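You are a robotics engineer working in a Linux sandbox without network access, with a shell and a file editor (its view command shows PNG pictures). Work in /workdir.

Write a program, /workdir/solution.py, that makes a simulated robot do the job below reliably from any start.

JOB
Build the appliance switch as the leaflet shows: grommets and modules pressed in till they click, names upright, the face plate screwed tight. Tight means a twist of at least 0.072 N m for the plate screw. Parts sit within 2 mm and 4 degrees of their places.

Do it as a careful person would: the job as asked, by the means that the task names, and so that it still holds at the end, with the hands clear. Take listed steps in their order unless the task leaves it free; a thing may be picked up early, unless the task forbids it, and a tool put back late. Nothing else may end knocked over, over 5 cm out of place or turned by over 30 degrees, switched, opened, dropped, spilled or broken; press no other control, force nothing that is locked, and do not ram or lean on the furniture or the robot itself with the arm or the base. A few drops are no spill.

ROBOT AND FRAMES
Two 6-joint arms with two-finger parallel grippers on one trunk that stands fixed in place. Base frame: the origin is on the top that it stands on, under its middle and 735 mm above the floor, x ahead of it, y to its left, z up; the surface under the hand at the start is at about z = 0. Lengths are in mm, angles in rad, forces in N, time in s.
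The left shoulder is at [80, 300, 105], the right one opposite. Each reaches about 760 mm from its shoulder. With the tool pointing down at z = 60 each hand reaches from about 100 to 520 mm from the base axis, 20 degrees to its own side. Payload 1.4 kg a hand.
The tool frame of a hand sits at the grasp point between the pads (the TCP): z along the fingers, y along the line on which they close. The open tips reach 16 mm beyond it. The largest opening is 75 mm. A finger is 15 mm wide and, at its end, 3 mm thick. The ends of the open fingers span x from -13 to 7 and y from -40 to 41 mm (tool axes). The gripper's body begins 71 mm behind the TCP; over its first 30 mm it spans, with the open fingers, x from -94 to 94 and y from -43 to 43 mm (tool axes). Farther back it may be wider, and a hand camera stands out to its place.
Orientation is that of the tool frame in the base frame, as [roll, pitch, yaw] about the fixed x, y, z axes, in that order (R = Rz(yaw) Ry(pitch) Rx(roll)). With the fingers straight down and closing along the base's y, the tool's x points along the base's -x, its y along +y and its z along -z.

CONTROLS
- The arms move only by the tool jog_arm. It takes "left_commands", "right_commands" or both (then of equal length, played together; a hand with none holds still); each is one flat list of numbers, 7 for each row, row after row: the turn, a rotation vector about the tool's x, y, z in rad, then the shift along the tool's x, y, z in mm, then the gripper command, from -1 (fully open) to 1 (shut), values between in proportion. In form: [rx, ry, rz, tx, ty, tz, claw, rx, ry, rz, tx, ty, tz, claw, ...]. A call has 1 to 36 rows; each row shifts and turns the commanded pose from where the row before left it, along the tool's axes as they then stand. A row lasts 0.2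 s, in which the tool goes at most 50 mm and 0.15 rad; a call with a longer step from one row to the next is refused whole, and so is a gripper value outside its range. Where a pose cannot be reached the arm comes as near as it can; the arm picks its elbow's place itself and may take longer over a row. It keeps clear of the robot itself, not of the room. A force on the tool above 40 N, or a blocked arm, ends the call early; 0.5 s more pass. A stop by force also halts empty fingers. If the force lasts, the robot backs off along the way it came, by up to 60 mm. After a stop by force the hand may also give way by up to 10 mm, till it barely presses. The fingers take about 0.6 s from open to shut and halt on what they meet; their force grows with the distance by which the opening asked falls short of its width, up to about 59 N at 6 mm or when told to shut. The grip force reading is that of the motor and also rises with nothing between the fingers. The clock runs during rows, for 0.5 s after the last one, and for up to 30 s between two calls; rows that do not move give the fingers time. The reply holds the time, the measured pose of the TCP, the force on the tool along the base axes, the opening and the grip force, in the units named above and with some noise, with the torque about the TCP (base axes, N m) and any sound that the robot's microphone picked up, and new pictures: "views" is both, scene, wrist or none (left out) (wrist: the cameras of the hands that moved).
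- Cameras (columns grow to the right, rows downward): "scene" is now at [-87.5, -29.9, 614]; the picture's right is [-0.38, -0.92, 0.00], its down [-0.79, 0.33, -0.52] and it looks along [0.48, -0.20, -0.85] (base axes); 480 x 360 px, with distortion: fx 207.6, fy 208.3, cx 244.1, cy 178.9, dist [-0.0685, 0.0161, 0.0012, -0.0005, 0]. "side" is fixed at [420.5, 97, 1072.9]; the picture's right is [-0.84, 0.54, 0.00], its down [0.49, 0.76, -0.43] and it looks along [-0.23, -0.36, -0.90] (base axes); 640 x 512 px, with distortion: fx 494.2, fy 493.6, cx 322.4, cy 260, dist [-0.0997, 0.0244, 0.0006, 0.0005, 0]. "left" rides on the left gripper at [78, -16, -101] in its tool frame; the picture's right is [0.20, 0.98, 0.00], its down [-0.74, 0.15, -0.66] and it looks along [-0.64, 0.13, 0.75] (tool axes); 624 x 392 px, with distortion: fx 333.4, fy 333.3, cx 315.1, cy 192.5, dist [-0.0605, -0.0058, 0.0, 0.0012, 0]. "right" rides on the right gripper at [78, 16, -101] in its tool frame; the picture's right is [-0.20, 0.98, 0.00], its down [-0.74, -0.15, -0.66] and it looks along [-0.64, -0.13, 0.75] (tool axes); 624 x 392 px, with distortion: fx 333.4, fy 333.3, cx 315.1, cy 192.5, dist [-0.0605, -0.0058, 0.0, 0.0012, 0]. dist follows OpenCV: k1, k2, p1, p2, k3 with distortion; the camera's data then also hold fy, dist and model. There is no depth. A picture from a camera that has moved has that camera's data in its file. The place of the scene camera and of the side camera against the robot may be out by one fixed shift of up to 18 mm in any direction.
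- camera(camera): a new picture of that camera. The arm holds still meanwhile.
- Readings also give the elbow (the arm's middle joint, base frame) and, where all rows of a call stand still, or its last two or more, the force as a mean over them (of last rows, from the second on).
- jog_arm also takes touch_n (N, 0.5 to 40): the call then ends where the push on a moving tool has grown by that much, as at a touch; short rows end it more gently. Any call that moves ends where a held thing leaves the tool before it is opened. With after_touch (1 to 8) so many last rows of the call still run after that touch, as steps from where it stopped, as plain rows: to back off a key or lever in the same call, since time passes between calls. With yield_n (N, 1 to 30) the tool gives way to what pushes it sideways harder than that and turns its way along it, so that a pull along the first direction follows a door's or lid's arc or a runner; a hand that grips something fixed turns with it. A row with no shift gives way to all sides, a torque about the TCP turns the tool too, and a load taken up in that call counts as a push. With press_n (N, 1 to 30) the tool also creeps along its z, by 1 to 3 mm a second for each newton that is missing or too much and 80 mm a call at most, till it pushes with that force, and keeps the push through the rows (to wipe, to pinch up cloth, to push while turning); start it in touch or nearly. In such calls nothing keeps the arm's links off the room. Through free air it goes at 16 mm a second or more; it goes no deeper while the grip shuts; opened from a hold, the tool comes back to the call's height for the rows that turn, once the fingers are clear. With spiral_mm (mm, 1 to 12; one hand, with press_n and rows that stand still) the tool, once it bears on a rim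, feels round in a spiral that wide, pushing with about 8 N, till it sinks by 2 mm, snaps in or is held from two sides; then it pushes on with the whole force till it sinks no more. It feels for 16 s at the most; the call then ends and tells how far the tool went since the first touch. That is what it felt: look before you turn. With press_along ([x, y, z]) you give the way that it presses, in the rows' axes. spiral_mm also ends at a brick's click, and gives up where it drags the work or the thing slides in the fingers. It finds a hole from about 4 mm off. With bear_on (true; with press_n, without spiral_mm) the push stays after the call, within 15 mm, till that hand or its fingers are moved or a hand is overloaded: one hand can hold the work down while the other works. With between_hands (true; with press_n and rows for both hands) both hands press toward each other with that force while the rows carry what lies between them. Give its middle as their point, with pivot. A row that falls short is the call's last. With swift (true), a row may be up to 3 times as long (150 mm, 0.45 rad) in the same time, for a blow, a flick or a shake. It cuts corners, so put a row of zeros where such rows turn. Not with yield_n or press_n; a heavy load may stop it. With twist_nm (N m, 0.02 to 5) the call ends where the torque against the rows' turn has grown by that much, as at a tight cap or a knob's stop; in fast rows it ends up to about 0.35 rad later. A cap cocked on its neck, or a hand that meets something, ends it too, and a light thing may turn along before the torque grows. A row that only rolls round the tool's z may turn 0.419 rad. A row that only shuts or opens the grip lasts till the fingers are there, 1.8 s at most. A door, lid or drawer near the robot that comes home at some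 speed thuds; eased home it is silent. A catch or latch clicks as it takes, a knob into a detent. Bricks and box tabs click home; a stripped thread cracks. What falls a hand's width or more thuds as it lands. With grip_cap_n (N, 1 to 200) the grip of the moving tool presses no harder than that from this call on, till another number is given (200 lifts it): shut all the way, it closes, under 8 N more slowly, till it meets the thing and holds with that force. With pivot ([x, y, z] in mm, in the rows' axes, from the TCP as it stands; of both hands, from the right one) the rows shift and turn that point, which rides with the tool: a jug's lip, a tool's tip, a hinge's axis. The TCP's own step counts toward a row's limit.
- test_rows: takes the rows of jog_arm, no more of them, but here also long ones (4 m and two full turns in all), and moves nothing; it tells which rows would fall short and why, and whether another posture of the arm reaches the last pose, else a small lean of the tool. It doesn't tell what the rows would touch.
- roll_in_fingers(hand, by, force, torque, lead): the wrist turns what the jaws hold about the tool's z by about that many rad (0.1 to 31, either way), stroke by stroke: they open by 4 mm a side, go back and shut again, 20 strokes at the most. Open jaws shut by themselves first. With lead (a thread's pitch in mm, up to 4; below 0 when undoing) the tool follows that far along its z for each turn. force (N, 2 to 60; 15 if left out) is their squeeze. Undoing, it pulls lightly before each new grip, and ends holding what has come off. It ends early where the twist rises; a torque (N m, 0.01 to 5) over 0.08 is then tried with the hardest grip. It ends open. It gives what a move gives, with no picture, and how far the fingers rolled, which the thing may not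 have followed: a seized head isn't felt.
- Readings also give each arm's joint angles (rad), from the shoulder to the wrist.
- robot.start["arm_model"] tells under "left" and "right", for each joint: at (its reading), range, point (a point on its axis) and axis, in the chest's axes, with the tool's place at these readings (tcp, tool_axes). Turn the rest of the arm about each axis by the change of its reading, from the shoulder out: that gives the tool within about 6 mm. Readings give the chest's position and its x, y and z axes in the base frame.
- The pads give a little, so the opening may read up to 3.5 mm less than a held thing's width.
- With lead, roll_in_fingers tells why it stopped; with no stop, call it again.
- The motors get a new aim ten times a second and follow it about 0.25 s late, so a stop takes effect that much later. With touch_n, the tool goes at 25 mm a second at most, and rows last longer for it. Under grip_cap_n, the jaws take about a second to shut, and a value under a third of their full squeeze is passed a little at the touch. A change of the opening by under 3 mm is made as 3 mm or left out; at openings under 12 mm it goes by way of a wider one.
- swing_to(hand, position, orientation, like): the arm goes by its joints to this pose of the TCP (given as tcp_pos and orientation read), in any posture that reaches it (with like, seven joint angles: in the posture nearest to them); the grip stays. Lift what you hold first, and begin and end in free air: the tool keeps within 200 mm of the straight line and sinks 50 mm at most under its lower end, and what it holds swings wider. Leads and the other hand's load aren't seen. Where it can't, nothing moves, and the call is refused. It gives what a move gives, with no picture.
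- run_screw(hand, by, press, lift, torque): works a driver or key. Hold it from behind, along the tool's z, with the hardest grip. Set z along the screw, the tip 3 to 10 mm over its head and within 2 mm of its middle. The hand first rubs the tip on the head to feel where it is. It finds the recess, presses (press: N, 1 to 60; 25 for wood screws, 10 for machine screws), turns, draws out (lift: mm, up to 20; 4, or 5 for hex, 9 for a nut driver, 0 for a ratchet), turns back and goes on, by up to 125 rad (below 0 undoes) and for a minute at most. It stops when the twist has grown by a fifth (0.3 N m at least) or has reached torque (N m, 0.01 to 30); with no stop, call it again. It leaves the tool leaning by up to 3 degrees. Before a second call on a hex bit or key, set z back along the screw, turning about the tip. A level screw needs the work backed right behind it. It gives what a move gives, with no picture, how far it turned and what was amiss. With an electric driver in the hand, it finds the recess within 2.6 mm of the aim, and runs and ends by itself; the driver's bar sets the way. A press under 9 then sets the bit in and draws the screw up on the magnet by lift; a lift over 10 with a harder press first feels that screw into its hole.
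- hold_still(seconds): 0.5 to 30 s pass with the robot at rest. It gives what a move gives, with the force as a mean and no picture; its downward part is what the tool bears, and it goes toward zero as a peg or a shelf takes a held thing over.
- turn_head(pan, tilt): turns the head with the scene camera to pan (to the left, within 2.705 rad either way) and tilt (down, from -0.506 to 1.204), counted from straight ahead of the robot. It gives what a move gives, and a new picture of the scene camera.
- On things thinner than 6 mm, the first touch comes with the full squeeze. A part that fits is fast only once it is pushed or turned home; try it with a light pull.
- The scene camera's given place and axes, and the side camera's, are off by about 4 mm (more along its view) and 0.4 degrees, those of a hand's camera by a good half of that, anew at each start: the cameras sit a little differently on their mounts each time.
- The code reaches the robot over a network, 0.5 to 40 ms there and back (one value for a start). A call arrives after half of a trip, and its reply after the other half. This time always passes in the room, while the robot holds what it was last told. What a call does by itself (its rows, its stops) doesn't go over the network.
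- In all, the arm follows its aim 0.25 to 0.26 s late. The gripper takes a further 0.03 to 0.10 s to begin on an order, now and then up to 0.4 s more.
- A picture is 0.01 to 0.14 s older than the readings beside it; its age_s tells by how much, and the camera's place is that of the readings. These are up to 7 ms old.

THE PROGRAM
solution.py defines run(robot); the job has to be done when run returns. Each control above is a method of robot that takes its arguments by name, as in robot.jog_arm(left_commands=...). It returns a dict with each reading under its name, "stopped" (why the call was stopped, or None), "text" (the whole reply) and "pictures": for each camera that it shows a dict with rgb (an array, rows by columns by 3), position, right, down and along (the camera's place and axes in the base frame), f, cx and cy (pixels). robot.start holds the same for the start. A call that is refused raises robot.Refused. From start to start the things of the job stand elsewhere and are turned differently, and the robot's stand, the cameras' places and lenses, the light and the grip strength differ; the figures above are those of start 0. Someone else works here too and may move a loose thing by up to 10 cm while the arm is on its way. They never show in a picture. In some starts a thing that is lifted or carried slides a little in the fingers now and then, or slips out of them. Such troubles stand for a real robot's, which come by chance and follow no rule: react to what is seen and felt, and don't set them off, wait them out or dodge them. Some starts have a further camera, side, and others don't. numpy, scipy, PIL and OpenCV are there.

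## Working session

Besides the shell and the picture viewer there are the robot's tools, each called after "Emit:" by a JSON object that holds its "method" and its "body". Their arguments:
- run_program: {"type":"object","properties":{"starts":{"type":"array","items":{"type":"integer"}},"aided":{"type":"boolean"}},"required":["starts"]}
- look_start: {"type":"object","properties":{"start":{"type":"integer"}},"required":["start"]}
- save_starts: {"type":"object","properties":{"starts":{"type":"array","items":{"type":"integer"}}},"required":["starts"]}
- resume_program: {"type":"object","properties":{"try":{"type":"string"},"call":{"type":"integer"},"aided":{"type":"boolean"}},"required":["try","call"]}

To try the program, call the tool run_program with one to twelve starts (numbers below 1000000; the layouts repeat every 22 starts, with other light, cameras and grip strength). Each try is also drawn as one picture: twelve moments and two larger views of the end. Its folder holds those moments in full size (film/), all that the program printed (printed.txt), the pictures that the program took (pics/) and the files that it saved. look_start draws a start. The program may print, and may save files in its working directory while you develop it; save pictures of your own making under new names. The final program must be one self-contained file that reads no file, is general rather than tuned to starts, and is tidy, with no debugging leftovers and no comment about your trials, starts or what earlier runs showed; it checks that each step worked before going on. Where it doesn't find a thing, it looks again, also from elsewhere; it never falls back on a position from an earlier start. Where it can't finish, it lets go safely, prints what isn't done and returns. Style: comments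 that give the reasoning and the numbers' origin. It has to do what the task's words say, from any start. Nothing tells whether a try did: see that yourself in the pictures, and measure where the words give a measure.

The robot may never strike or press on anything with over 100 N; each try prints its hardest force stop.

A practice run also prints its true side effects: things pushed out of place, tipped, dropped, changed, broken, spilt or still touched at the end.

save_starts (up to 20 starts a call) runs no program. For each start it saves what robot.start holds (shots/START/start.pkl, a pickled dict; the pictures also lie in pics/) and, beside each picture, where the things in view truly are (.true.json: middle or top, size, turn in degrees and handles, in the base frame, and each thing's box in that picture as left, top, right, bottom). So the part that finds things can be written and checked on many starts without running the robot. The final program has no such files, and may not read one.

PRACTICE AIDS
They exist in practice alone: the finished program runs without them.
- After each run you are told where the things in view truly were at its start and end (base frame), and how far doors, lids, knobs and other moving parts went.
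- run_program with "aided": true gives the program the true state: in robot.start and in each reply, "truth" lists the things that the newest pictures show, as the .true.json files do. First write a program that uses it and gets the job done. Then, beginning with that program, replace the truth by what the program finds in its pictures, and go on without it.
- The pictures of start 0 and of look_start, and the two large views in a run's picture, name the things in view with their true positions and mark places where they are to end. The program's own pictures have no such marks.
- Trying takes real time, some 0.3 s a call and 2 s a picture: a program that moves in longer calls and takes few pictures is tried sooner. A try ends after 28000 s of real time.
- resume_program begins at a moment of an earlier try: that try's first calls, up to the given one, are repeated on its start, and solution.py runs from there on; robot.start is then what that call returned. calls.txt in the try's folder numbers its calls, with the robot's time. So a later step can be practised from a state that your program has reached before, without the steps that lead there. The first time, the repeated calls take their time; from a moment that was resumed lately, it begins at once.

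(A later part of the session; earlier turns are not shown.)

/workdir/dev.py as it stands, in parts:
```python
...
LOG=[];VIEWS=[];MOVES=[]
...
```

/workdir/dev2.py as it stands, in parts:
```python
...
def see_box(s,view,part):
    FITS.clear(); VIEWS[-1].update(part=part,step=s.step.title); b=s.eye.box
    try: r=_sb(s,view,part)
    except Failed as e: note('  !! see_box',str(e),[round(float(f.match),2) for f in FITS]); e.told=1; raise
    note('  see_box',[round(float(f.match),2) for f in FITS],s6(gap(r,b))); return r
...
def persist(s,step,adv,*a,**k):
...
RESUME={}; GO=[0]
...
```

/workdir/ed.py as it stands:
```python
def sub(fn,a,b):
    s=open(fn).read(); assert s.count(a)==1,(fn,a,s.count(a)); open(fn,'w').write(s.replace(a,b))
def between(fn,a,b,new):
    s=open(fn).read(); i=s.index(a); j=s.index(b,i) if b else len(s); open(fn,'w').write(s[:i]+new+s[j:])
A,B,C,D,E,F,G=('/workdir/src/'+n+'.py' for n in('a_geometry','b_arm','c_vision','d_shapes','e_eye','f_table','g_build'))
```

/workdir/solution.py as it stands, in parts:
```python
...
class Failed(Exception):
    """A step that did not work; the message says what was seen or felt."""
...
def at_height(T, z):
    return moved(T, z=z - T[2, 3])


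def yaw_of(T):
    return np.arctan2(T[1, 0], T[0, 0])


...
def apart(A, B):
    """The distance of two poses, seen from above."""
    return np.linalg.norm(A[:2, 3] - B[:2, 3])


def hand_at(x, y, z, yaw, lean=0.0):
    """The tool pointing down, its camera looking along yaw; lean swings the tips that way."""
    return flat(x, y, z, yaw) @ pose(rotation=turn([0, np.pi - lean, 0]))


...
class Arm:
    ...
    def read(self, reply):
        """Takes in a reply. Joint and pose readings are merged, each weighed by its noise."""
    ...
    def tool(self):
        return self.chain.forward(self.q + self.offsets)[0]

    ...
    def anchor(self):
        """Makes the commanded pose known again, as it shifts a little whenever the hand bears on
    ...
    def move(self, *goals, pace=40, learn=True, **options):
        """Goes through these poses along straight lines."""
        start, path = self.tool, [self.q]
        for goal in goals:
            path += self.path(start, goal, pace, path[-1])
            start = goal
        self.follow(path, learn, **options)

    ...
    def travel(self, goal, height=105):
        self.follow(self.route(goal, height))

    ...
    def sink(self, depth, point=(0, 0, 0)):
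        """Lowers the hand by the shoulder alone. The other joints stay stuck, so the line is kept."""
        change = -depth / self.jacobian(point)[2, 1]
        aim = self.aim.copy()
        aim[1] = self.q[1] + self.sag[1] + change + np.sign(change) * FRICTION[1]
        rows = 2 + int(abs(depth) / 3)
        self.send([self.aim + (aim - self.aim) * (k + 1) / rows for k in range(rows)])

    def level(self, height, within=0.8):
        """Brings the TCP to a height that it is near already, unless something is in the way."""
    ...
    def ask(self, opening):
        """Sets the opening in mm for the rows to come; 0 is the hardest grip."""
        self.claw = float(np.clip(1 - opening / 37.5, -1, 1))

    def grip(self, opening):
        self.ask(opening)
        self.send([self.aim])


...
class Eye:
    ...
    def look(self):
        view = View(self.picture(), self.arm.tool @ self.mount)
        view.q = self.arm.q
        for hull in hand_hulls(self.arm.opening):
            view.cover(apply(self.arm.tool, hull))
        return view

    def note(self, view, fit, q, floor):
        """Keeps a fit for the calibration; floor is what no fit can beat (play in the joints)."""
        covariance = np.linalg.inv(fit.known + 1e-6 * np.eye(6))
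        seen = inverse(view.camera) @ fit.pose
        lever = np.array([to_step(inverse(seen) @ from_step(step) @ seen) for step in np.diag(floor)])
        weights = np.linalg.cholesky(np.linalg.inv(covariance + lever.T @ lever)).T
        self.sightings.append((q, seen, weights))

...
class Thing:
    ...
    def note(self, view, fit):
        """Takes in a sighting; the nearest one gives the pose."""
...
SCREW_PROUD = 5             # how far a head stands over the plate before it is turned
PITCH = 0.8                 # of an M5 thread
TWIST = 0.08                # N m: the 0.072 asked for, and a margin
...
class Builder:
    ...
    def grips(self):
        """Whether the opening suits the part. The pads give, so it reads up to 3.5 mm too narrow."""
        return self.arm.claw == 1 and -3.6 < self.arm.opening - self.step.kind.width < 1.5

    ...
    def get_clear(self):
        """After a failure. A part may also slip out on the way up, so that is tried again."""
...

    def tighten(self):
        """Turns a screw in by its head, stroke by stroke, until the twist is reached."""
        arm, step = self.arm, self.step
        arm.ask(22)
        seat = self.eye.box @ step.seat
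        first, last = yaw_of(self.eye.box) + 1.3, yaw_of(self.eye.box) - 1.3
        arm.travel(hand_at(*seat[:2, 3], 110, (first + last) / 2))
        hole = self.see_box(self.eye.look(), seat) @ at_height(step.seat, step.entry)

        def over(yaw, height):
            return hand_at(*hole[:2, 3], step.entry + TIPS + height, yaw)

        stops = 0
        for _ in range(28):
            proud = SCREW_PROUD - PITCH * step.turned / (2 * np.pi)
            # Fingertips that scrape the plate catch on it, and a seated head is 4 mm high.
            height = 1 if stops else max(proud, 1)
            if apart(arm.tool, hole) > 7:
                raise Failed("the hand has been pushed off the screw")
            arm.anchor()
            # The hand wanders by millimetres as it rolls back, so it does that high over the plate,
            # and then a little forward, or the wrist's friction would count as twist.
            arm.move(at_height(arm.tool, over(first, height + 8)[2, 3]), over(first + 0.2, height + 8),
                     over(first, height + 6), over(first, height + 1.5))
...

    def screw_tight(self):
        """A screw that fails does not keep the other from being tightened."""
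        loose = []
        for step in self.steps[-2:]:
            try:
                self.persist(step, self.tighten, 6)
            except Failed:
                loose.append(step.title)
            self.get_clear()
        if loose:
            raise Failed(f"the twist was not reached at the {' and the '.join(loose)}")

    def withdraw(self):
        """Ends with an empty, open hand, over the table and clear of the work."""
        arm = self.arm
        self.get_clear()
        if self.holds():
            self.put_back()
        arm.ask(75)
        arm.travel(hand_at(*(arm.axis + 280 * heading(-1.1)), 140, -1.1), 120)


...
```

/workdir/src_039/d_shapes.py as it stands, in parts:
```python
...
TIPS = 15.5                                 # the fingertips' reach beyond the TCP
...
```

```bash
cd /workdir && cat mk.sh dev.py dev2.py && cat t69.py t71.py t72.py
```

```text
#!/bin/bash
cd /workdir; rm -f resume.txt; [ -n "$1" ] && echo "$1" > resume.txt
cat src/*.py dev.py dev2.py > solution.py; python3 -c "exec(open('/workdir/solution.py').read())" && python3 -m pyflakes <(cat src/*.py) 2>/dev/null; date


# ---- development wrapper
import pickle,time,traceback,builtins,sys,os
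np.set_printoptions(suppress=True,precision=2,linewidth=200)
LOG=[];VIEWS=[];MOVES=[]
class Rec:
    def __init__(s,r): s._r=r; s.start=r.start; s.Refused=r.Refused; s.n=0; s.npic={}
    def __getattr__(s,name):
        f=getattr(s._r,name)
        def call(**kw):
            s.n+=1; rep=f(**kw)
            for k in rep.get('pictures',{}): s.npic[k]=s.npic.get(k,0)+1
            LOG.append((name,{k:v for k,v in kw.items() if 'commands' not in k},{k:v for k,v in rep.items() if k not in('pictures','text')})); return rep
        return call
_look=Eye.look
def look(s,*a,**k):
    v=_look(s,*a,**k); v.n=len(VIEWS)
    VIEWS.append(dict(side=s.arm.side,call=s.arm.robot.n,k=s.arm.robot.npic[s.arm.side],camera=v.camera,tool=s.arm.tool,q=s.arm.q,opening=s.arm.opening,box=s.box)); return v
Eye.look=look
_send=Arm.send
def send(s,aims,**k):
    q0=s.q; a0=s.aim
    try: _send(s,aims,**k)
    finally: MOVES.append((s.robot.n,q0,a0,s.aim,s.q,s.sag.copy(),len(aims)))
Arm.send=send
def s6(d): return (np.asarray(d)*[1,1,1,1e3,1e3,1e3]).round(1)
T0=time.time()
def note(*a):
    t=next((r['time'] for n,k,r in LOG[::-1] if 'time' in r),0)
    NOTES.write(f'[{len(LOG)} v{len(VIEWS)-1} {t:.0f}s] '+' '.join(f'{x:.2f}' if isinstance(x,float) else str(x) for x in a)+'\n'); NOTES.flush()
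_run=run
def run(robot):
    global NOTES
    NOTES=open('notes.txt','w')
    try: _run(Rec(robot))
    except Exception: print(traceback.format_exc()[-1500:]); note(traceback.format_exc())
    finally: pickle.dump(dict(log=LOG,views=VIEWS,moves=MOVES,real=(T0,time.time()),start={k:v for k,v in robot.start.items() if k!='pictures'}),open('log.pkl','wb'))

# ---- tracing
def things(name=''):
    t=next((r['truth'] for n,k,r in LOG[::-1] if r.get('truth')),[]); t=t['things'] if isinstance(t,dict) else t
    return [x for x in t if name in x['name']]
def trace(cls,name,fmt=None):
    f=getattr(cls,name)
    def g(s,*a,**k):
        try: r=f(s,*a,**k)
        except Failed as e:
            if not getattr(e,'told',0): note('  !!',name,str(e)[:150]); e.told=1
            raise
        if fmt:
            m=fmt(s,r,*a,**k)
            if m is not None: note(' ',name,*m)
        return r
    setattr(cls,name,g)
FITS=[]
_fi=Fit.__init__
def fi(s,view,shape,guess,*a,**k): _fi(s,view,shape,guess,*a,**k); s.guess=guess; FITS.append(s); del FITS[:-8]
Fit.__init__=fi
def fs(f): return (f'{f.match:.2f}/{f.shown:.1f}',s6(gap(f.pose,f.guess)))
def bestfit(n): return fs(max(FITS[-n:],key=lambda f:f.match))
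trace(Table,'confirm',lambda s,r,t,v,rad:(t.kind.name,*bestfit(2),t.colours[-1] if t.colours else ''))
trace(Table,'survey',lambda s,r:[f'\n      {t.kind.name} {t.pose[:3,3].round()} {np.degrees(yaw_of(t.pose)):.0f} m{t.match:.2f} '+(f'{min(COLOURS,key=t.unlike)} {min(map(t.unlike,COLOURS)):.2f} n{len(t.colours)}' if t.colours else '') for t in s.things])
trace(Eye,'calibrate',lambda s,r:('off',s.arm.offsets*1e3,'box',s6(to_step(s.box)),'mount',s6(to_step(inverse(MOUNT)@s.mount)),len(s.sightings)))
trace(Eye,'find_box_again',lambda s,r,*a:(s6(to_step(s.box)),))
trace(Builder,'plan_grasp',lambda s,r,t:(t.pose[:3,3].round(),'yaw %.0f'%np.degrees(wrap(yaw_of(t.pose@r)+np.pi)),'z',(r[:3,2]).round(2),'aside %.0f'%apply(r,(0,0,TIPS))[0],'open %.0f'%(37.5*(1-s.arm.claw)),'room %.1f'%clearance(s.arm.outline(t.pose@r,37.5*(1-s.arm.claw)),s.table.obstacles(t))))
trace(Builder,'shut_on',lambda s,r,t:(s.arm.opening,s.arm.reply['right_grip_force'],'held',s.held[:3,3].round(1),'off',(inverse(s.arm.tool)@t)[1,3]))
_fh=Builder.fit_held; HM=[]
def fit_held(s,view,slide,spread):
    r=_fh(s,view,slide,spread); HM.append(r[0])
    if spread[0]<.2: note('  held',f'{r[0]:.2f}',s6(to_step(inverse(s.held)@r[1])),s.arm.opening)
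    return r
Builder.fit_held=fit_held
_sh=Builder.find_held
def find_held(s,view):
    h=s.held; HM.clear()
    try: _sh(s,view)
    except Failed as e: note('  !! find_held',str(e),np.round(sorted(HM)[-3:],2)); e.told=1; raise
    note('  find_held',f'{max(HM):.2f} n{len(HM)}',s6(to_step(inverse(h)@s.held)),s.arm.opening)
Builder.find_held=find_held
_sb=Builder.see_box
def see_box(s,view,part):
    FITS.clear(); VIEWS[-1].update(part=part,step=s.step.title); b=s.eye.box
    try: r=_sb(s,view,part)
    except Failed as e: note('  !! see_box',str(e),[round(float(f.match),2) for f in FITS]); e.told=1; raise
    note('  see_box',[round(float(f.match),2) for f in FITS],s6(gap(r,b))); return r
Builder.see_box=see_box
trace(Builder,'feel_plate',lambda s,r:(s.step.error,))
trace(Builder,'line_up',lambda s,r,*a:(s6(gap(s.part(),r)),'shift',s.step.shift))
trace(Builder,'see_entry',lambda s,r,**k:(s6(gap(s.part(),r)),) if (s.part()-r)[2,3]<3 else None)
trace(Builder,'enter',lambda s,r,e,d:('on the rim',d) if r is None else None)
trace(Builder,'press',lambda s,r,S,f:(s6(gap(s.arm.tool,S)),s.arm.heard,'F',max(x[2]['right_ft_force'][2] for x in LOG[-4:] if 'right_ft_force' in x[2])))
trace(Builder,'sits',lambda s,r:(r,*(bestfit(5) if FITS and (s.step.kind in FLAT or not r) else ())))
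trace(Arm,'send',lambda s,r,*a,**k:('heard',s.reply['heard']) if s.reply.get('heard','snap')!='snap' else ('stroke',s.opening,s.reply['right_grip_force'],'lag %.0f'%((s.aim-s.q-s.sag)[5]*1e3),s.tool[:3,3].round(1)) if 'twist_nm' in k else None)
for n in('pick','insert','pick_screw','tighten','put_back'): trace(Builder,n,lambda s,r,*a:('done',))
_persist=Builder.persist
STATES={}
def persist(s,step,adv,*a,**k):
    title=('tighten ' if adv.__name__!='advance' else '')+step.title
    if RESUME:
        if title==_title: GO[0]=1
        if GO[0]!=1: return
    def strip(t): return (t.kind.name,{k:v for k,v in t.__dict__.items() if k!='kind'})
    STATES[title]=pickle.dumps(dict(call=s.arm.robot.n+RESUME.get('call',0),arm={k:v for k,v in s.arm.__dict__.items() if k in('offsets','sag','claw','aim','ring')},eye={k:v for k,v in s.eye.__dict__.items() if k!='arm'},things=[strip(t) for t in s.table.things],slots=s.slots,layout=s.table.layout))
    pickle.dump(STATES,open('states.pkl','wb')); note('==',title,'call',s.arm.robot.n+RESUME.get('call',0)); _persist(s,step,adv,*a,**k)
    if RESUME and title==_last: GO[0]=2
Builder.persist=persist
RESUME={}; GO=[0]
if os.path.exists('/workdir/resume.txt'):
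    _d,_title,_last=(open('/workdir/resume.txt').read().strip().split('|')+[''])[:3]
    _S=pickle.load(open(f'/workdir/runs/{_d}/states.pkl','rb'))
    RESUME=pickle.loads(_S[_title] if _title in _S else _S['setting the '+_title])
    def prepare(s):
        s.arm.__dict__.update(RESUME['arm']); s.eye.__dict__.update(RESUME['eye']); s.slots=RESUME.get('slots',s.slots); s.table.layout=RESUME.get('layout',s.eye.box)
        K={k.name:k for k in globals().values() if isinstance(k,Kind)}
        for k,d in RESUME['things']: t=Thing(K[k],None); t.__dict__.update(d); s.table.things.append(t)
    Builder.prepare=prepare
trace(Table,'find_fallen',lambda s,r,k,l:('last',l[:3,3].round(),'->',None if r is None else (r.pose[:3,3].round(),round(np.degrees(yaw_of(r.pose))),round(np.degrees(tilt_of(r.pose)))),[(x['centre'],x['yaw'],x['tilt']) for x in things(k.name)]))
trace(Builder,'rub',lambda s,r,e:(s6(gap(s.part(),e)),))
import pickle,sys,numpy as np
np.set_printoptions(suppress=True,precision=1,linewidth=220)
P=pickle.load(open(sys.argv[1]+'/log.pkl','rb')); L=P['log']; M={m[0]:m for m in P['moves']}
for i in range(int(sys.argv[2])-1,int(sys.argv[3])):
    n,k,r=L[i]
    if 'right_tcp_pos' not in r: print(i+1,n); continue
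    t=r.get('truth') or []; t=t['things'] if isinstance(t,dict) else t
    ex={a:b for a,b in r.items() if not any(a.startswith(x) for x in('left','right_','chest','head','time','truth','stopped'))}
    m=M.get(i+1)
    print(i+1,r['time'],n[:5],list(k.values())[:1] if n=='jog_arm' else '',m[6] if m else '',r['right_tcp_pos'],'F',r['right_ft_force'],'o',r['right_opening'],'q5 %.2f'%r['right_joint angles'][6],'lag',((m[3]-m[4])*1e3).round().astype(int) if m else '',[(x['centre'],x['tilt']) for x in t if x['name']=='plate screw'][:2],str(r['stopped'] or '')[:90],str(ex)[:200] if ex else '')
from t13 import *
def tr(r):
    t=r.get('truth') or []
    return t['things'] if isinstance(t,dict) else t
rows=[]
for d in sorted(glob.glob(sys.argv[1])):
    r=Run(d); S=pickle.load(open(d+'/states.pkl','rb'))
    key=[k for k in S if k.startswith('tighten')]
    if not key: continue
    st=pickle.loads(S[key[0]])
    class R: start=r.start
    arm=Arm(R,'right'); arm.offsets=st['arm']['offsets']; M={m[0]:m for m in r.moves}
    def tool(c): return arm.chain.forward(M[c][4]+arm.offsets)[0]
    L=r.log
    for i,(n,k,x) in enumerate(L):
        if 'twist_nm' not in k or i not in M: continue
        a,b=tool(i),tool(i+1)
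        def sc(j): return next((s for s in tr(L[j][2]) if s['name']=='plate screw' and np.hypot(*(np.array(s['centre'][:2])-x['right_tcp_pos'][:2]))<20),None)
        s0,s1=sc(i-1),sc(i)
        if not s0 or not s1: continue
        pre=tool(i-1)[2,3]-TIPS if i-1 in M else np.nan
        rows.append((int(d[-2:]),i+1,s0['centre'][2]+9.5,pre,a[2,3]-TIPS,b[2,3]-TIPS,L[i-1][2]['right_opening'],x['right_opening'],np.degrees(wrap(yaw_of(a)-yaw_of(b)-1)+1),(s0['yaw']-s1['yaw']+100)%360-100,bool(x['stopped'])))
R=np.array(rows); ov=R[:,2]-R[:,4]
print(len(R))
for lo in np.arange(0,6,.5):
    m=(ov>=lo)&(ov<lo+.5)&(R[:,10]==0)
    if m.any(): print('overlap',lo,'n',m.sum(),'open',R[m,6].mean().round(2),R[m,6].min(),'->',R[m,7].mean().round(2),R[m,7].min(),'dz',np.percentile(R[m,5]-R[m,4],[0,10,50,90,100]),'slip',np.percentile(R[m,8]-R[m,9],[0,50,90,100]))
print('shut dz',np.nanpercentile(R[:,4]-R[:,3],[0,10,50,90,100]))
m=R[:,2]<=72.6; print('low: start',np.percentile(R[m,4],[0,10,50,90,100]),'end',np.percentile(R[m,5],[0,10,50,90,100]))
print(R[R[:,10]==1][:,[0,2,4,5,6,7,8,9]])
from t13 import *
import re
def tr(r):
    t=r.get('truth') or []
    return t['things'] if isinstance(t,dict) else t
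free=[];fin=[];slip=[];ret=[]
for d in sorted(glob.glob(sys.argv[1])):
    r=Run(d); L=r.log; M={m[0]:m for m in r.moves}; txt=open(d+'/notes.txt').read()
    for m in re.finditer(r'\[(\d+) v\d+ \d+s\]   tighten done',txt):
        c=int(m[1])-1; x=L[c-1][2]; fin.append((int(d[-2:]),x['right_torque'][2]*1e3,(M[c][3]-M[c][4])[5]*1e3,x['right_opening'],x['right_grip_force'],L[c][2]['right_torque'][2]*1e3))
    for i,(n,k,x) in enumerate(L):
        if 'twist_nm' in k and not x['stopped']:
            def sc(j): return next((s for s in tr(L[j][2]) if s['name']=='plate screw' and np.hypot(*(np.array(s['centre'][:2])-x['right_tcp_pos'][:2]))<20),None)
            s0,s1=sc(i-1),sc(i)
            if not s0 or not s1: continue
            dy=(s0['yaw']-s1['yaw']+100)%360-100
            (free if dy>120 else slip).append((x['right_torque'][2]*1e3,(M[i+1][3]-M[i+1][4])[5]*1e3,x['right_opening'],dy))
        if 'twist_nm' in k and x['stopped']: ret.append(x['right_torque'][2]*1e3)
    print(d,set(str(x.get('heard')) for n,k,x in L[-400:]))
print('free',np.percentile(np.array(free),[5,25,50,75,95],axis=0).T)
print('slip',np.array(slip)); print('final',np.array(fin)); print('stops',np.percentile(ret,[5,25,50,75,95]))
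```

```bash
cd /workdir && cat > t90.py <<'E'
import sys,glob
for d in sorted(glob.glob(sys.argv[1])):
    L=[l.split() for l in open(d+'/calls.txt') if l[:1].isdigit()]
    T=[(int(l[0]),float(l[1]),l[3]) for l in L]
    # first stroke: a jog of >8 s preceded by short ones and followed by grip+swing
    out=[];prev=0
    for n,t,k in T:
        out.append((n,round(t-prev,1),k)); prev=t
    first=next(i for i in range(400,len(out)-2) if out[i][1]>8.5 and out[i][2]=='jog_arm' and out[i+1][2]=='jog_arm' and out[i+2][2]=='swing_to' and out[i+1][1]<1.3 and 7<out[i+3][1]<8.5)
    print('==',d)
    s=''
    for n,dt,k in out[first-8:]:
        s+=(f'\n{n}: S{dt}' if k=='swing_to' else f' C' if k=='camera' else f' {dt}')
    print(s)
E
python3 t90.py 'runs/044_start10[8]'; python3 t90.py 'runs/044_start11[01]'
```

```text
== runs/044_start108

711: S0.7 2.6 C
714: S4.4 6.1 0.9 1.1 0.9 12.4 0.9
721: S0.8 7.7 2.0 1.1 0.9 12.0 0.9
728: S0.8 7.7 2.0 0.9 0.9 12.4 0.9
735: S0.8 7.7 2.0 0.9 1.0 0.9 1.2 0.9 0.9 12.4 0.9
746: S0.8 7.8 1.9 1.2 0.9 0.9 1.0 7.1 1.0
755: S0.7 7.8 1.9 1.3 0.9 11.2 0.9
762: S0.8 7.8 1.9 1.1 1.0 0.9 0.9 12.8 0.9
771: S0.8 7.7 2.0 0.9 1.0 0.9 8.3 1.0
779: S0.7 7.8 1.9 1.2 0.9 1.3 12.9 0.9
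787: S0.8 7.8 1.9 0.9 1.0 0.9 10.4 0.9
795: S0.8 7.8 1.9 0.9 1.0 0.9 0.9 1.0 0.9 13.6 0.9
806: S0.8 7.7 2.0 0.9 0.9 1.0 0.9 1.0 10.7 0.9
816: S0.8 7.7 2.0 1.1 1.0 0.9 0.9 12.0 0.9
825: S0.8 7.7 2.0 0.9 1.0 0.9 0.9 10.4 0.9
834: S0.8 7.8 1.9 1.1 1.0 7.8 0.9
841: S0.8 7.4 1.1 0.9 3.0 1.0
847: S0.7 3.4 1.1 0.9 1.0 4.5 0.9 1.2 0.9
856: S0.8 2.5 C
859: S4.3 6.1 1.1 0.9 0.9 1.0 0.9 0.9 1.0 1.1 1.0
870: S0.7 4.8 C
873: S4.2 6.1 1.0 0.9 0.9 9.2 1.8
880: S0.7 7.8 1.9 0.9 12.0 1.8
886: S0.7 7.8 1.9 1.2 0.9 10.0 0.9
893: S0.7 7.8 2.0 1.1 0.9 1.0 12.3 1.0
901: S0.7 7.7 2.0 0.9 1.0 0.9 0.9 1.1 0.9 12.0 0.9
912: S0.7 7.8 2.0 1.1 0.9 10.8 0.9
919: S0.8 7.7 2.0 1.1 1.0 0.9 0.9 12.4 1.8
928: S0.7 7.8 1.9 1.0 0.9 0.9 13.6 0.9
936: S0.8 7.7 2.0 1.1 1.0 0.9 0.9 13.2 0.9
945: S0.8 7.7 2.0 1.1 0.9 1.0 12.7 1.0
953: S0.7 7.8 1.9 1.2 0.9 0.9 13.6 0.9
961: S0.8 7.8 1.9 1.1 1.0 0.9 0.9 1.0 0.9 12.8 1.1
972: S0.8 7.7 2.0 1.1 0.9 12.4 0.9
979: S0.8 7.8 1.9 1.1 1.0 0.9 12.8 0.7
987: S0.8 7.7 1.9 1.2 0.9 1.0 0.9 7.2 0.9
996: S0.7 7.0 1.1 1.0 0.9 2.9 0.9
1003: S0.8 3.3 1.2 0.9 0.9 4.6 1.3 1.2 0.9
1012: S0.8
1013: S0.7 4.5
== runs/044_start110
 1.7 C
746: S1.0 6.1 1.0 0.9 0.9 1.0 13.9 1.0
754: S0.7 7.8 1.9 1.0 13.2 0.9
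760: S0.7 7.8 1.9 1.0 0.9 11.2 0.7
767: S0.7 7.8 1.9 1.0 0.9 1.0 12.7 1.0
775: S0.7 7.8 1.9 1.0 0.9 0.9 0.9 1.0 12.7 1.0
785: S0.7 7.8 1.9 1.2 0.9 0.9 0.9 1.0 0.9 12.4 0.9
796: S0.7 7.8 1.9 1.2 0.9 0.9 1.0 7.1 1.0
805: S0.7 7.8 1.9 1.0 1.0 0.9 8.8 0.9
813: S0.8 7.8 2.0 1.1 1.0 1.0 12.0 0.9
821: S0.7 7.8 1.9 1.2 0.9 0.9 0.9 12.4 0.9
830: S0.8 7.8 1.9 0.9 1.0 0.9 0.9 9.6 0.9
839: S0.7 7.8 2.0 1.1 0.9 1.0 10.7 1.0
847: S0.7 7.8 1.9 0.9 1.0 12.3 1.0
854: S0.7 7.8 1.9 1.1 1.0 0.9 0.9 1.0 13.5 1.0
864: S0.7 7.8 1.9 1.1 1.0 0.9 0.9 10.8 0.9
873: S0.7 7.8 1.1 0.9 1.0 5.1 0.9
880: S0.7 4.8 0.9 1.0 0.9 0.9 1.0 0.9 1.7 0.9 1.2 0.9
892: S0.7 3.8 C
895: S0.9 6.2 0.9 0.9 1.0 0.9 0.9 5.2 1.0
904: S0.7 5.1 1.2 0.9 5.6 0.9
910: S0.8 5.1 1.1 1.0 4.5 1.0 1.1 0.9
918: S0.8 1.7 C
921: S1.0 6.1 1.0 0.9 0.9 0.9 1.0 0.9 13.6 0.9
931: S0.8 7.7 2.0 0.9 0.9 11.2 0.9
938: S0.8 7.7 2.0 0.9 0.9 1.0 12.7 1.0
946: S0.7 7.8 1.9 0.9 1.0 0.9 0.9 1.0 0.9 9.2 0.7
957: S0.7 7.8 1.9 1.2 0.9 0.9 13.6 0.9
965: S0.8 7.7 2.0 0.9 1.0 0.9 13.1 1.0
973: S0.7 7.8 1.9 0.9 1.0 0.9 1.0 11.9 0.9
982: S0.8 7.7 2.0 1.1 0.9 12.0 0.9
989: S0.8 7.8 1.9 1.1 1.0 10.3 0.9
996: S0.8 7.8 1.9 0.9 0.9 1.0 11.9 1.0
1004: S0.7 7.8 1.9 1.2 0.9 0.9 12.0 0.9
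1012: S0.8 7.7 2.0 1.0 0.9 11.6 0.9
1019: S0.8 7.7 2.0 1.1 0.9 1.0 0.9 0.9 0.9 11.2 0.9
1030: S0.8 7.7 2.0 0.9 0.9 11.6 0.9
1037: S0.8 7.7 2.0 0.9 0.9 1.0 7.4 0.9
1045: S0.8 7.7 1.0 0.9 0.9 2.9 0.9
1052: S0.7 3.4 0.9 1.0 0.9 1.0 1.0 0.9 0.9 1.1 1.0
1063: S0.7 4.0 C
1066: S0.9 6.2 0.9 1.0 0.9 2.9 0.9
1073: S0.7 3.4 1.1 1.1 1.0 1.1 0.9
1080: S0.7 3.2 1.1 0.9 12.4 0.9
1086: S0.8 7.7 2.0 1.1 0.9 3.5 0.9
1093: S0.8 3.7 1.1 1.0 0.9 3.1 0.9
1100: S0.8 3.5 1.1 1.0 0.9 0.9 1.0 0.9 4.6 0.9 1.1 1.0
1112: S0.8
1113: S0.7 4.2
== runs/044_start111
 1.0
646: S0.7 1.8 C
649: S1.0 6.2 0.9 1.0 11.5 1.0
655: S0.7 7.8 2.0 0.9 1.0 13.5 1.0
662: S0.7 7.8 2.0 0.9 1.0 0.9 10.8 1.2
670: S0.7 7.9 2.0 1.1 1.0 13.5 1.0
677: S0.7 7.8 2.0 1.1 1.0 12.0 0.9
684: S0.8 7.8 1.9 0.9 1.0 0.9 1.0 0.9 1.0 12.0 0.9
695: S0.8 7.8 1.9 1.0 0.9 1.0 0.9 8.8 0.9
704: S0.8 7.8 1.9 1.2 0.9 12.8 1.0
711: S0.7 7.8 1.9 1.2 1.0 0.9 9.2 0.9
719: S0.8 7.9 1.9 1.2 0.9 13.2 1.0
726: S0.7 7.9 2.0 1.1 1.0 0.9 13.2 1.4
734: S0.7 7.8 1.9 1.2 1.0 0.9 0.9 1.2 1.0 13.5 1.0
745: S0.8 7.7 2.0 1.1 1.0 0.9 1.0 0.9 13.2 1.0
755: S0.7 7.8 1.9 1.0 0.9 12.4 0.9
762: S0.8 7.9 1.9 1.2 1.0 2.5 1.0
769: S0.7 3.6 0.9 1.0 14.0 0.9
775: S0.8 7.7 2.0 1.0 0.9 12.0 0.9
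782: S0.8 7.8 1.9 1.2 0.9 1.0 0.9 1.0 0.9 9.4 1.0
793: S0.7 7.8 0.8 0.9 0.9 8.8 1.0
800: S0.7 7.6 1.1 1.0 0.9 11.9 1.0
807: S0.8 7.7 2.0 1.2 0.9 4.6 0.7 1.2 0.9
816: S0.8 1.7 C
819: S0.9 6.2 1.1 1.0 0.9 1.0 0.9 0.9 12.4 1.0
829: S0.7 7.8 1.9 1.0 1.0 0.9 1.0 0.9 1.0 11.9 1.0
840: S0.8 7.7 2.0 1.1 1.0 1.0 1.0 0.9 1.0 12.3 1.0
851: S0.7 7.8 2.0 0.9 1.0 0.9 10.0 1.0
859: S0.7 7.8 2.0 0.9 1.0 0.9 1.0 0.9 1.0 12.3 1.0
870: S0.7 7.8 2.0 0.9 1.0 10.3 1.0
877: S0.7 7.8 2.0 0.9 1.0 0.9 1.0 0.9 11.2 1.0
887: S0.7 7.8 2.0 0.9 0.9 1.0 1.0 0.9 0.9 13.2 1.0
898: S0.7 7.8 2.0 0.9 1.0 0.9 1.0 0.9 1.0 13.6 0.7
909: S0.8 7.7 2.0 0.9 1.1 1.0 0.9 0.9 1.0 12.4 0.9
920: S0.8 7.8 1.9 1.2 1.1 1.0 0.9 13.6 0.9
929: S0.8 7.8 1.9 1.2 0.9 0.9 1.0 0.9 1.0 13.2 0.9
940: S0.8 7.7 2.0 1.2 0.9 12.4 0.7
947: S0.8 7.7 2.0 1.0 0.9 1.0 0.9 1.9 1.0
956: S0.7 3.2 1.1 1.0 0.9 0.9 1.0 1.0 11.9 1.0
966: S0.7 7.8 1.9 1.0 1.0 6.9 0.7
973: S0.8 6.1 1.0 0.9 1.0 3.0 1.0
980: S0.7 3.4 1.1 1.0 0.9 2.1 0.9
987: S0.8 3.4 1.1 1.0 1.9 0.9
993: S0.8 3.3 1.2 0.9 1.0 0.9 1.4 1.0 1.1 1.0
1003: S0.7 4.0 C
1006: S1.0 6.1 1.0 0.9 1.0 5.2 0.9
1013: S0.8 4.6 1.1 0.9 1.0 3.2 0.9
1020: S0.8 3.5 1.2 0.9 4.6 0.9 1.2 1.0
1028: S0.7
1029: S0.8 4.1
```

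```bash
cd /workdir && python3 - <<'E'
d='runs/044_start108'
L=[l.split() for l in open(d+'/calls.txt') if l[:1].isdigit()]
prev=0;s=''
for l in L:
    n,t,k=int(l[0]),float(l[1]),l[3]; dt=round(t-prev,1); prev=t
    if 590<n<716: s+=(f'\n{n}: S{dt}' if k=='swing_to' else f' C{n}' if k=='camera' else f' T' if k=='test_rows' else f' {dt}')
print(s)
E
head -5 runs/044_start108/calls.txt; ls runs/044_start108/pics/*.png | tail -52 | xargs -n1 basename | tr '\n' ' '; python3 t72.py 'runs/039_*' | tail -60; sed -n 300,325p src/g_build.py; grep -n -i -B1 -A6 "screw" src/d_shapes.py | head -80
```

```text
 1.4 1.1 1.0 0.9 0.9 C596 1.1 1.6 1.3
600: S0.8 5.1 C602 5.2 C604 5.9 C606 4.8 1.0
609: S0.7 2.6 C611 3.3 2.8 2.7 C615 6.6 2.8 C618 5.4 C620 5.0 C622 5.1 0.9
625: S0.7 2.6 C627 3.4 2.7 2.7 2.8 2.7 C633 6.7 C635 6.6 C637 5.6 C639 5.3 C641 5.1 0.9
644: S0.7 2.6 C646 3.4 2.7 2.7 C650 2.9 2.7 2.8 C654 5.5 C656 5.0 C658 1.5 C660 4.6 1.3 1.2 1.0
665: S0.7 5.6 C667 1.2 C669 3.2 2.8 2.7 2.8 C674 1.6 1.1 1.2 1.1 0.9 C680 1.0 1.5 1.3
684: S0.8 5.1 C686 4.3 C688 5.8 C690 4.7 0.8
693: S0.7 2.1 C695 3.3 2.8 2.7 2.8 2.7 2.7 C702 1.7 C704 5.5 C706 4.5 0.7 1.1 1.0
711: S0.7 2.6 C713
714: S4.4 6.1
1 0.8 s swing_to
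2 0.8 s camera
3 6.5 s jog_arm
4 6.5 s camera
5 10.3 s jog_arm
541_right.png 543_right.png 562_right.png 567_right.png 574_right.png 576_right.png 578_right.png 597_right.png 602_right.png 606_right.png 611_right.png 613_right.png 627_right.png 633_right.png 637_right.png 639_right.png 641_right.png 647_right.png 653_right.png 655_right.png 657_right.png 662_right.png 667_right.png 670_right.png 672_right.png 674_right.png 679_right.png 685_right.png 687_right.png 690_right.png 692_right.png 694_right.png 699_right.png 703_right.png 707_right.png 709_right.png 711_right.png 713_right.png 721_right.png 723_right.png 728_right.png 734_right.png 740_right.png 742_right.png 744_right.png 750_right.png 757_right.png 759_right.png 761_right.png 768_right.png 919_right.png 933_right.png runs/039_start100 {'None'}
runs/039_start101 {'None'}
runs/039_start102 {'None'}
runs/039_start103 {'None'}
runs/039_start104 {'None'}
runs/039_start105 {'None'}
runs/039_start106 {'None'}
runs/039_start107 {'None'}
runs/039_start96 {'None'}
runs/039_start97 {'None'}
runs/039_start98 {'None'}
runs/039_start99 {'None'}
free [[ 30.    60.    80.    90.   120.  ]
 [  6.18   9.78  12.44  14.73  17.8 ]
 [  7.1    7.2    7.4    7.5    7.8 ]
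 [137.   145.   148.   151.   155.  ]]
slip [[190.    29.1    7.1  112.  ]
 [150.    18.53   7.2   97.  ]
 [170.    26.09   7.2   80.  ]
 [170.    25.35   7.3    6.  ]
 [ 80.    20.56   7.3   80.  ]]
final [[  0.   140.    28.45   7.1   58.2  130.  ]
 [  0.   130.    22.04   7.1   57.9   90.  ]
 [  1.   100.    15.26   7.3   52.   100.  ]
 [  1.   110.    23.61   7.3   51.9  100.  ]
 [  2.    90.    18.46   7.8   51.4  110.  ]
 [  2.   110.    19.86   7.4   51.3  100.  ]
 [  3.   160.    30.3    7.4   58.5   60.  ]
 [  3.   180.    21.25   7.4   57.8   80.  ]
 [  4.    90.    16.81   7.3   59.1   70.  ]
 [  4.   230.    29.98   7.3   58.9   40.  ]
 [  5.    90.    24.6    7.4   50.    30.  ]
 [  5.    90.    17.48   7.2   50.3   40.  ]
 [  6.   120.    18.64   7.3   54.1  110.  ]
 [  6.   240.    23.61   7.3   54.2  110.  ]
 [  7.   170.    21.2    7.2   59.    80.  ]
 [  7.   160.    22.17   7.2   59.6   90.  ]
 [ 96.   110.    23.39   7.2   57.9   50.  ]
 [ 96.   170.    26.96   7.5   58.2   70.  ]
 [ 97.   120.    25.94   7.4   54.4   90.  ]
 [ 97.   100.    11.7    7.4   54.    50.  ]
 [ 98.   180.    26.15   7.2   60.    80.  ]
 [ 98.   170.    19.45   7.2   60.   100.  ]
 [ 99.   110.    18.38   7.3   56.9  120.  ]
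 [ 99.   110.    11.12   7.4   56.9   10.  ]]
stops [-125.  -85.  -40.  -20.    5.]
        self.shut_on(block.pose @ slot)
        self.slots.pop(0)
        self.step.last = None
        arm.move(arm.leaned(moved(arm.tool, z=12)), pace=6, learn=False)
        arm.move(arm.leaned(moved(arm.tool, z=28)), pace=15, learn=False)
        arm.anchor()
        self.inspect()

    def fit_held(self, view, slide, spread):
        """Fits the part in the fingers. Gives the match and the part's pose in the tool's frame."""
        kind = self.step.kind
        if not self.holds():
            raise Failed(f"the {kind.name} has left the fingers")
        pinch = pose((0, 0, kind.tips + 4))         # it can only swing about the pads
        fit = Fit(view, Shape((kind.shape, inverse(pinch))), self.part() @ pinch @ from_step(np.array(slide, float)),
                  spread, front=self.table.work())
        return fit.match, inverse(self.arm.tool) @ fit.pose @ inverse(pinch)

    def find_held(self, view):
        """Finds the part in the fingers, where it may have slid or swung. This takes a plain
        background: over the box there are too many edges to mistake for its own."""
        crooked, spread = (0,), [0.5, 1, 1.5, 0.03, 0.015, 0.015]
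        if self.step.kind is SCREWS:
            # The pads leave a part no play across them, but a screw's head is too low to be squared.
            crooked, spread = (0, -0.1, 0.1), [0.3, 0.6, 0.6, 0.1, 0.1, 0.01]
            view.show_brass()
13-HOLES = ((12.0, 28.0), (12.0, -28.0))       # for the grommets
14:POSTS = (60.3, -60.3)                       # y of the screws' posts and of the pins
15-BEZEL = (17.0, 28.6)                        # a module's white part, over its foot
16-FLANGE = (7.0, 16.0)                        # a grommet's wide part, over its foot
17-TIPS = 15.5                                 # the fingertips' reach beyond the TCP
18-
19-
20-def box_shape():
--
94-
95:def screw_shape():
96-    """The outline between the fingers, for a camera on its y side: the sides of the shank, the near
97-    edge of the foot and the far edge of the head."""
98:    screw, angles = Shape(), np.linspace(-0.7, 0.7, 7)
99-    for side in (-1, 1):
100:        screw.line((2.4 * side, 0, 0), (2.4 * side, 0, 13), 6, 1)
101-    out = np.c_[np.sin(angles), np.cos(angles), np.zeros(7)]
102-    for radius, height in ((2.2, 0.6), (-2.9, 20)):
103:        screw.add(radius * out + [0, 0, height], np.cross([0, 0, 1], out))
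104:    screw.block((-1.5, 1.5), (-1.5, 1.5), (0, 16))
105:    return screw
106-
107-
108-def cuboid_shape(half_x, half_y, height):
109-    cuboid = Shape()
110-    for z in (0.2, height - 0.2):
111-        cuboid.rectangle(0, 0, z, half_x, half_y, 6)
--
157-GROMMET = grommet_shape()
158:SCREW = screw_shape()
159:BLOCK = cuboid_shape(15, 35, 20)            # the screws stand in it
160-STAND = cuboid_shape(35, 52.5, 70)          # the driver stands in it
```

```bash
cd /workdir && python3 - <<'E'
d='runs/044_start108'
L=[l.split() for l in open(d+'/calls.txt') if l[:1].isdigit()]
prev=0;s=''
for l in L:
    n,t,k=int(l[0]),float(l[1]),l[3]; dt=round(t-prev,1); prev=t
    if 500<n<612: s+=(f'\n{n}: S{dt}' if k=='swing_to' else f' C{n}' if k=='camera' else f' T' if k=='test_rows' else f' {dt}')
print(s)
import glob,cv2,numpy as np
C=[int(l[0]) for l in L if l[3]=='camera']; P=sorted(glob.glob(d+'/pics/*_right.png'))
print(len(C),len(P),len(glob.glob(d+'/pics/*.png')))
m=dict(zip(C[::-1],P[::-1]))
sel=[c for c in C if 545<c<607]; print(sel)
ims=[]
for c in sel[-12:]:
    im=cv2.imread(m[c])[40:330,120:520].copy(); cv2.putText(im,str(c),(5,20),0,0.7,(0,0,255),2); ims.append(im)
while len(ims)%4: ims.append(ims[0]*0)
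cv2.imwrite('v/a.png',np.vstack([np.hstack(ims[i:i+4]) for i in range(0,len(ims),4)]))
E
```

```text
 1.7 1.8 1.9 1.9 2.2 2.1 2.4 2.3 2.6 2.5 2.7 2.8 1.7 C514 1.4 0.9
517: S0.8 2.5 C519 3.3 2.7 2.8 2.7 2.8 2.7 C526 3.0 C528 1.8 C530 1.5 1.4 1.5 1.5 1.8 1.7 1.9 2.0 2.1 2.1 2.4 2.3 2.6 2.5 2.7 2.8 1.3 C548 4.6 0.9
551: S0.8 2.6 C553 3.3 2.8 2.7 C557 2.9 2.7 2.8 C561 1.7 C563 4.7 1.3 1.6 1.6 1.7 1.8 1.9 2.0 2.1 2.2 2.3 2.3 1.4 C577 1.2 1.3 1.1 0.9
582: S0.8 C583 8.8 1.3 C586 1.1 C588 2.8 C590 1.4 1.1 1.0 0.9 0.9 C596 1.1 1.6 1.3
600: S0.8 5.1 C602 5.2 C604 5.9 C606 4.8 1.0
609: S0.7 2.6 C611
187 188 191
[548, 553, 557, 561, 563, 577, 583, 586, 588, 590, 596, 602, 604, 606]
```

View /workdir/v/a.png

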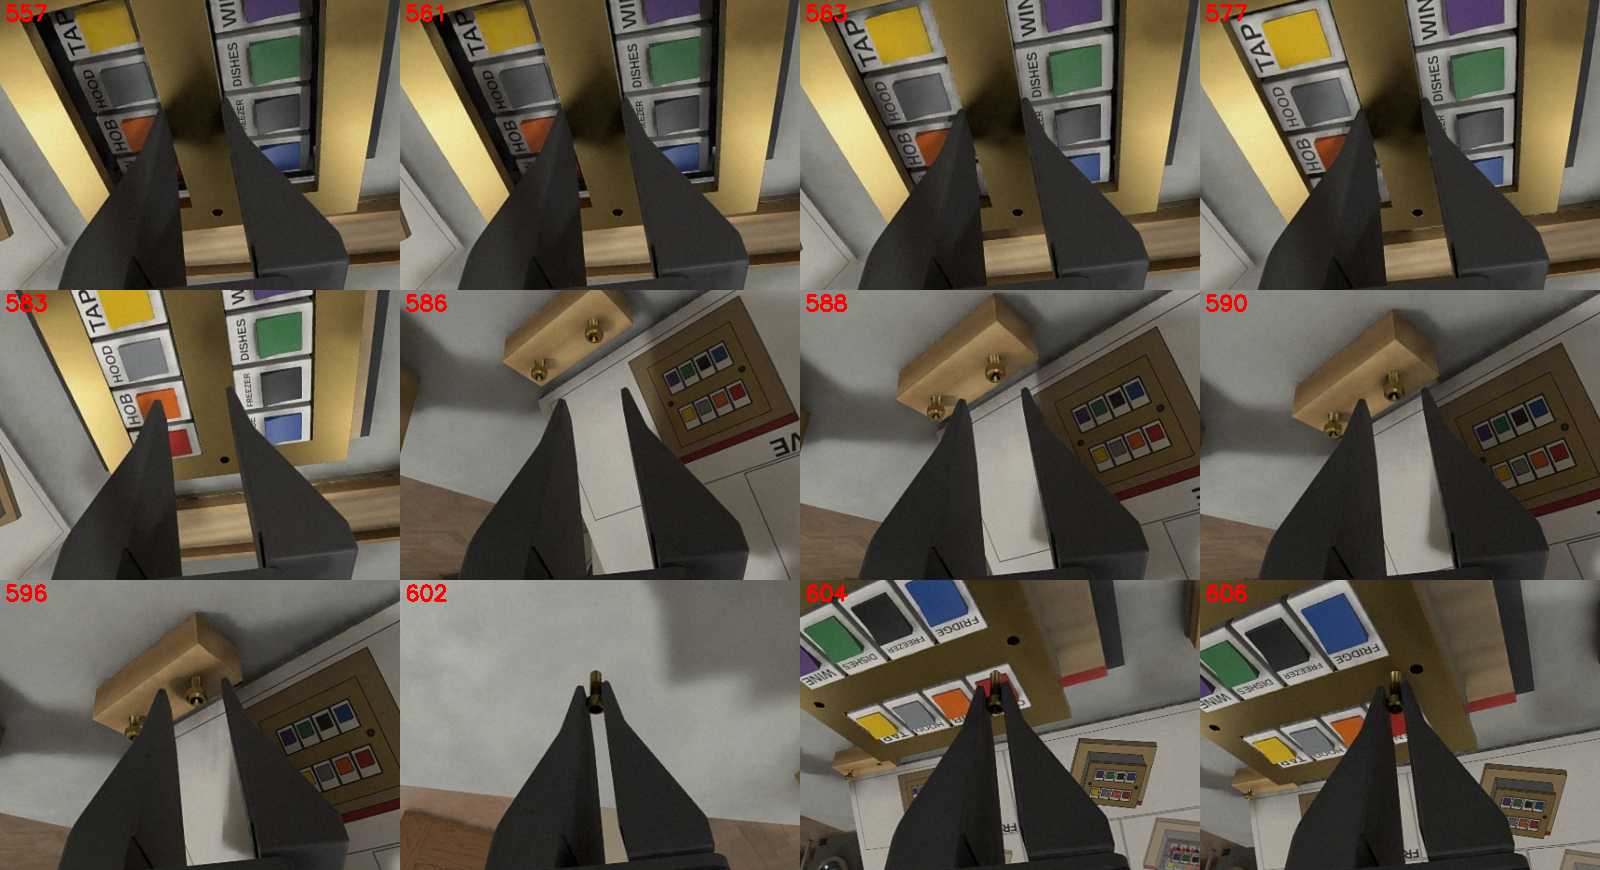

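```bash
cd /workdir && cp -r src src_044 && python3 - <<'E'
from ed import *
sub(G,'''    def tighten(self):
        """Turns a screw in by its head, stroke by stroke, until the twist is reached."""
''','''    def turn_in(self, turns):
        """Turns a screw by its head, stroke by stroke, until it has made so many turns or is tight."""
''')
sub(G,'''            proud = SCREW_PROUD - PITCH * step.turned / (2 * np.pi)
''','''            if step.turned > 2 * np.pi * turns:
                return True
            proud = SCREW_PROUD - PITCH * step.turned / (2 * np.pi)
''')
between(G,'    def screw_tight(self):','    def withdraw(self):','''    def screw_tight(self):
        """Both threads are started first: pads that slip on a tight head may jolt the box enough
        to throw out a screw that only stands in its hole. One that fails does not stop the other."""
        for turns in (2, np.inf):
            loose = []
            for step in self.steps[-2:]:
                try:
                    self.persist(step, partial(self.turn_in, turns), 6)
                except Failed:
                    loose.append(step.title)
                self.get_clear()
        if loose:
            raise Failed(f"the twist was not reached at the {' and the '.join(loose)}")

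''')
s=open('dev2.py').read()
s=s.replace("'pick_screw','tighten','put_back'","'pick_screw','turn_in','put_back'")
s=s.replace("""title=('tighten ' if adv.__name__!='advance' else '')+step.title""","""title=(('start ' if adv.args[0]<9 else 'tighten ') if isinstance(adv,partial) else '')+step.title""")
s=s.replace("slots=s.slots,layout=","turned=[x.turned for x in s.steps],slots=s.slots,layout=")
s=s.replace("        K={k.name:k","        for x,t in zip(s.steps,RESUME.get('turned',())): x.turned=t\n        K={k.name:k")
open('dev2.py','w').write(s)
E
cat > dev7.py <<'E'

# ---- experiment: many strokes on seated screws
EXP=[]
_st=Builder.screw_tight
def screw_tight(s):
    try: _st(s)
    finally:
        print('experiment'); note('== experiment')
        _print=builtins.print
        try: experiment(s)
        finally: pickle.dump(EXP,open('exp.pkl','wb'))
def experiment(s):
    arm=s.arm; rng=np.random.default_rng(int(abs(arm.offsets[0])*1e6))
    for step in s.steps[-2:]:
        s.step=step; done=0; fails=0
        while done<36 and fails<8:
            try:
                s.get_clear(); arm.ask(22); seat=s.eye.box@step.seat
                first,last=yaw_of(s.eye.box)+1.3,yaw_of(s.eye.box)-1.3
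                arm.travel(hand_at(*seat[:2,3],110,(first+last)/2))
                hole=s.see_box(s.eye.look(),seat)@at_height(step.seat,step.entry)
                over=lambda yaw,h: hand_at(*hole[:2,3],step.entry+TIPS+h,yaw)
                if done==0:
                    for yaw in (first,first-1.2,last):
                        arm.anchor(); arm.move(at_height(arm.tool,over(yaw,9)[2,3]),over(yaw,9),over(yaw,2.5)); zs=[]
                        for k in range(4): arm.sink(2); zs.append(arm.tool[2,3]-TIPS)
                        note('touch',step.title,round(yaw,2),np.round(zs,2),'seen',round(hole[2,3],2),'entry',step.entry); EXP.append(dict(kind='touch',step=step.title,yaw=yaw,zs=zs,seen=hole[2,3]))
                        arm.sink(-8)
                for _ in range(12):
                    h=rng.choice([0.2,1,1.8]); mode=rng.choice(['twist','slip']); done+=1
                    e=dict(kind='stroke',step=step.title,h=h,mode=mode,hole=hole,T=[],calls=[],trouble=[]); EXP.append(e)
                    def mark(): e['T'].append(arm.tool); e['calls'].append(len(LOG))
                    arm.anchor()
                    arm.move(at_height(arm.tool,over(first,h+8)[2,3]),over(first+.2,h+8),over(first,h+6),over(first,h+1.5))
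                    arm.level(over(first,h)[2,3],.5); mark()
                    try: arm.grip(0)
                    except Failed as t: e['trouble'].append(('grip',str(t)))
                    mark()
                    try:
                        if not s.grips(): raise Failed('no grip')
                        if mode=='slip': arm.move(over(first-1.2,h),pace=20,learn=False)
                        else: arm.move(over(last,h),learn=False,twist_nm=TWIST)
                    except Failed as t: e['trouble'].append(('stroke',str(t)))
                    mark()
                    try: arm.grip(22)
                    except Failed as t: e['trouble'].append(('open',str(t)))
                    mark()
                    note('exp',mode,h,[(T[:3,3]-hole[:3,3]*[1,1,0]-[0,0,TIPS]).round(1).tolist() for T in e['T']],[(a,b[:90]) for a,b in e['trouble']])
                    if apart(arm.tool,hole)>7 or any('force' in b or 'no grip' in b for a,b in e['trouble']): break
            except (Failed,arm.robot.Refused) as t: fails+=1; note('exp failed',str(t))
Builder.screw_tight=screw_tight
E
./mk.sh && cat dev7.py >> solution.py && python3 -c "exec(open('/workdir/solution.py').read())" && grep -n "def hand_at" -A8 src/*.py && sed -n 1,60p src/d_shapes.py
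```

```text
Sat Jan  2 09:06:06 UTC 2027
src/a_geometry.py:86:def hand_at(x, y, z, yaw, lean=0.0):
src/a_geometry.py-87-    """The tool pointing down, its camera looking along yaw; lean swings the tips that way."""
src/a_geometry.py-88-    return flat(x, y, z, yaw) @ pose(rotation=turn([0, np.pi - lean, 0]))


# ---------------------------------------------------------------------------------------------
# The things. Sizes are measured from close pictures. Each frame lies in the middle of the thing's
# underside, with x toward the leaflet's top; the box's lies on the table under it.
# ---------------------------------------------------------------------------------------------

FLOOR, LEDGE, RIM = 22.0, 48.0, 60.0        # heights in the box
THICK = 8.0                                 # of yokes and plate
RAILS = 18.0                                # the height at which they are laid out
ROWS = (32.0, -32.0)                        # x of the top and the bottom row
WINDOWS = (40.5, 13.5, -13.5, -40.5)        # y of a row's places, left to right
HOLES = ((12.0, 28.0), (12.0, -28.0))       # for the grommets
POSTS = (60.3, -60.3)                       # y of the screws' posts and of the pins
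BEZEL = (17.0, 28.6)                        # a module's white part, over its foot
FLANGE = (7.0, 16.0)                        # a grommet's wide part, over its foot
TIPS = 15.5                                 # the fingertips' reach beyond the TCP


def box_shape():
    box = Shape()
    box.rectangle(0, 0, 2, 114.9, 114.9, 10)                    # mat
    box.rectangle(0, 0, 20, 100, 100, 8)                        # board
    box.line((88, -100, 20), (88, 100, 20), 24)                 # red stripe
    for height, half in ((20, 69.65), (59.6, 69.65), (59.6, 67.3)):
        box.rectangle(0, 0, height, half, half, 8)              # walls
    box.block((-100, 100), (-100, 100), (2, 20))
    box.block((-67.3, 67.3), (-67.3, 67.3), (20, FLOOR))
    for side, (x, y), post in zip((1, -1), HOLES, POSTS):
        box.circle(x, y, FLOOR, 10, 20)
        box.circle(0, post, RIM, 5.1, 12)
        box.line((-67.3, 54.6 * side, 47.8), (67.3, 54.6 * side, 47.8), 18)
        wall = (67.3 * side, 69.65 * side)
        box.block((-69.65, 69.65), wall, (20, 59.6))
        box.block(wall, (-69.65, 69.65), (20, 59.6))
        box.block((-67.3, 67.3), (54.6 * side, 67.3 * side), (45.8, 47.8))
    return box


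def frame_shape(half_x, half_y, windows, window_half, hole):
    """A flat part with windows in a line and a hole at each end."""
    frame = Shape()
    for height in (0.3, THICK - 0.3):                           # the edges are slightly rounded
        frame.rectangle(0, 0, height, half_x, half_y, 8)
        for x, y in windows:
            frame.rectangle(x, y, height, *window_half, 7)
    for y in POSTS:
        frame.circle(0, y, THICK - 0.3, hole, 8)
    for axis, half in enumerate((half_x, half_y)):
        middles = sorted({window[axis] for window in windows})
        ends = [-half] + [m + s * window_half[axis] for m in middles for s in (-1, 1)] + [half]
        for bar in zip(ends[::2], ends[1::2]):
            spans = [(-half_x, half_x), (-half_y, half_y), (0.3, THICK - 0.3)]
            spans[axis] = bar
            frame.block(*spans)
    return frame


def module_shape():
    module, (low, high) = Shape(), BEZEL
```

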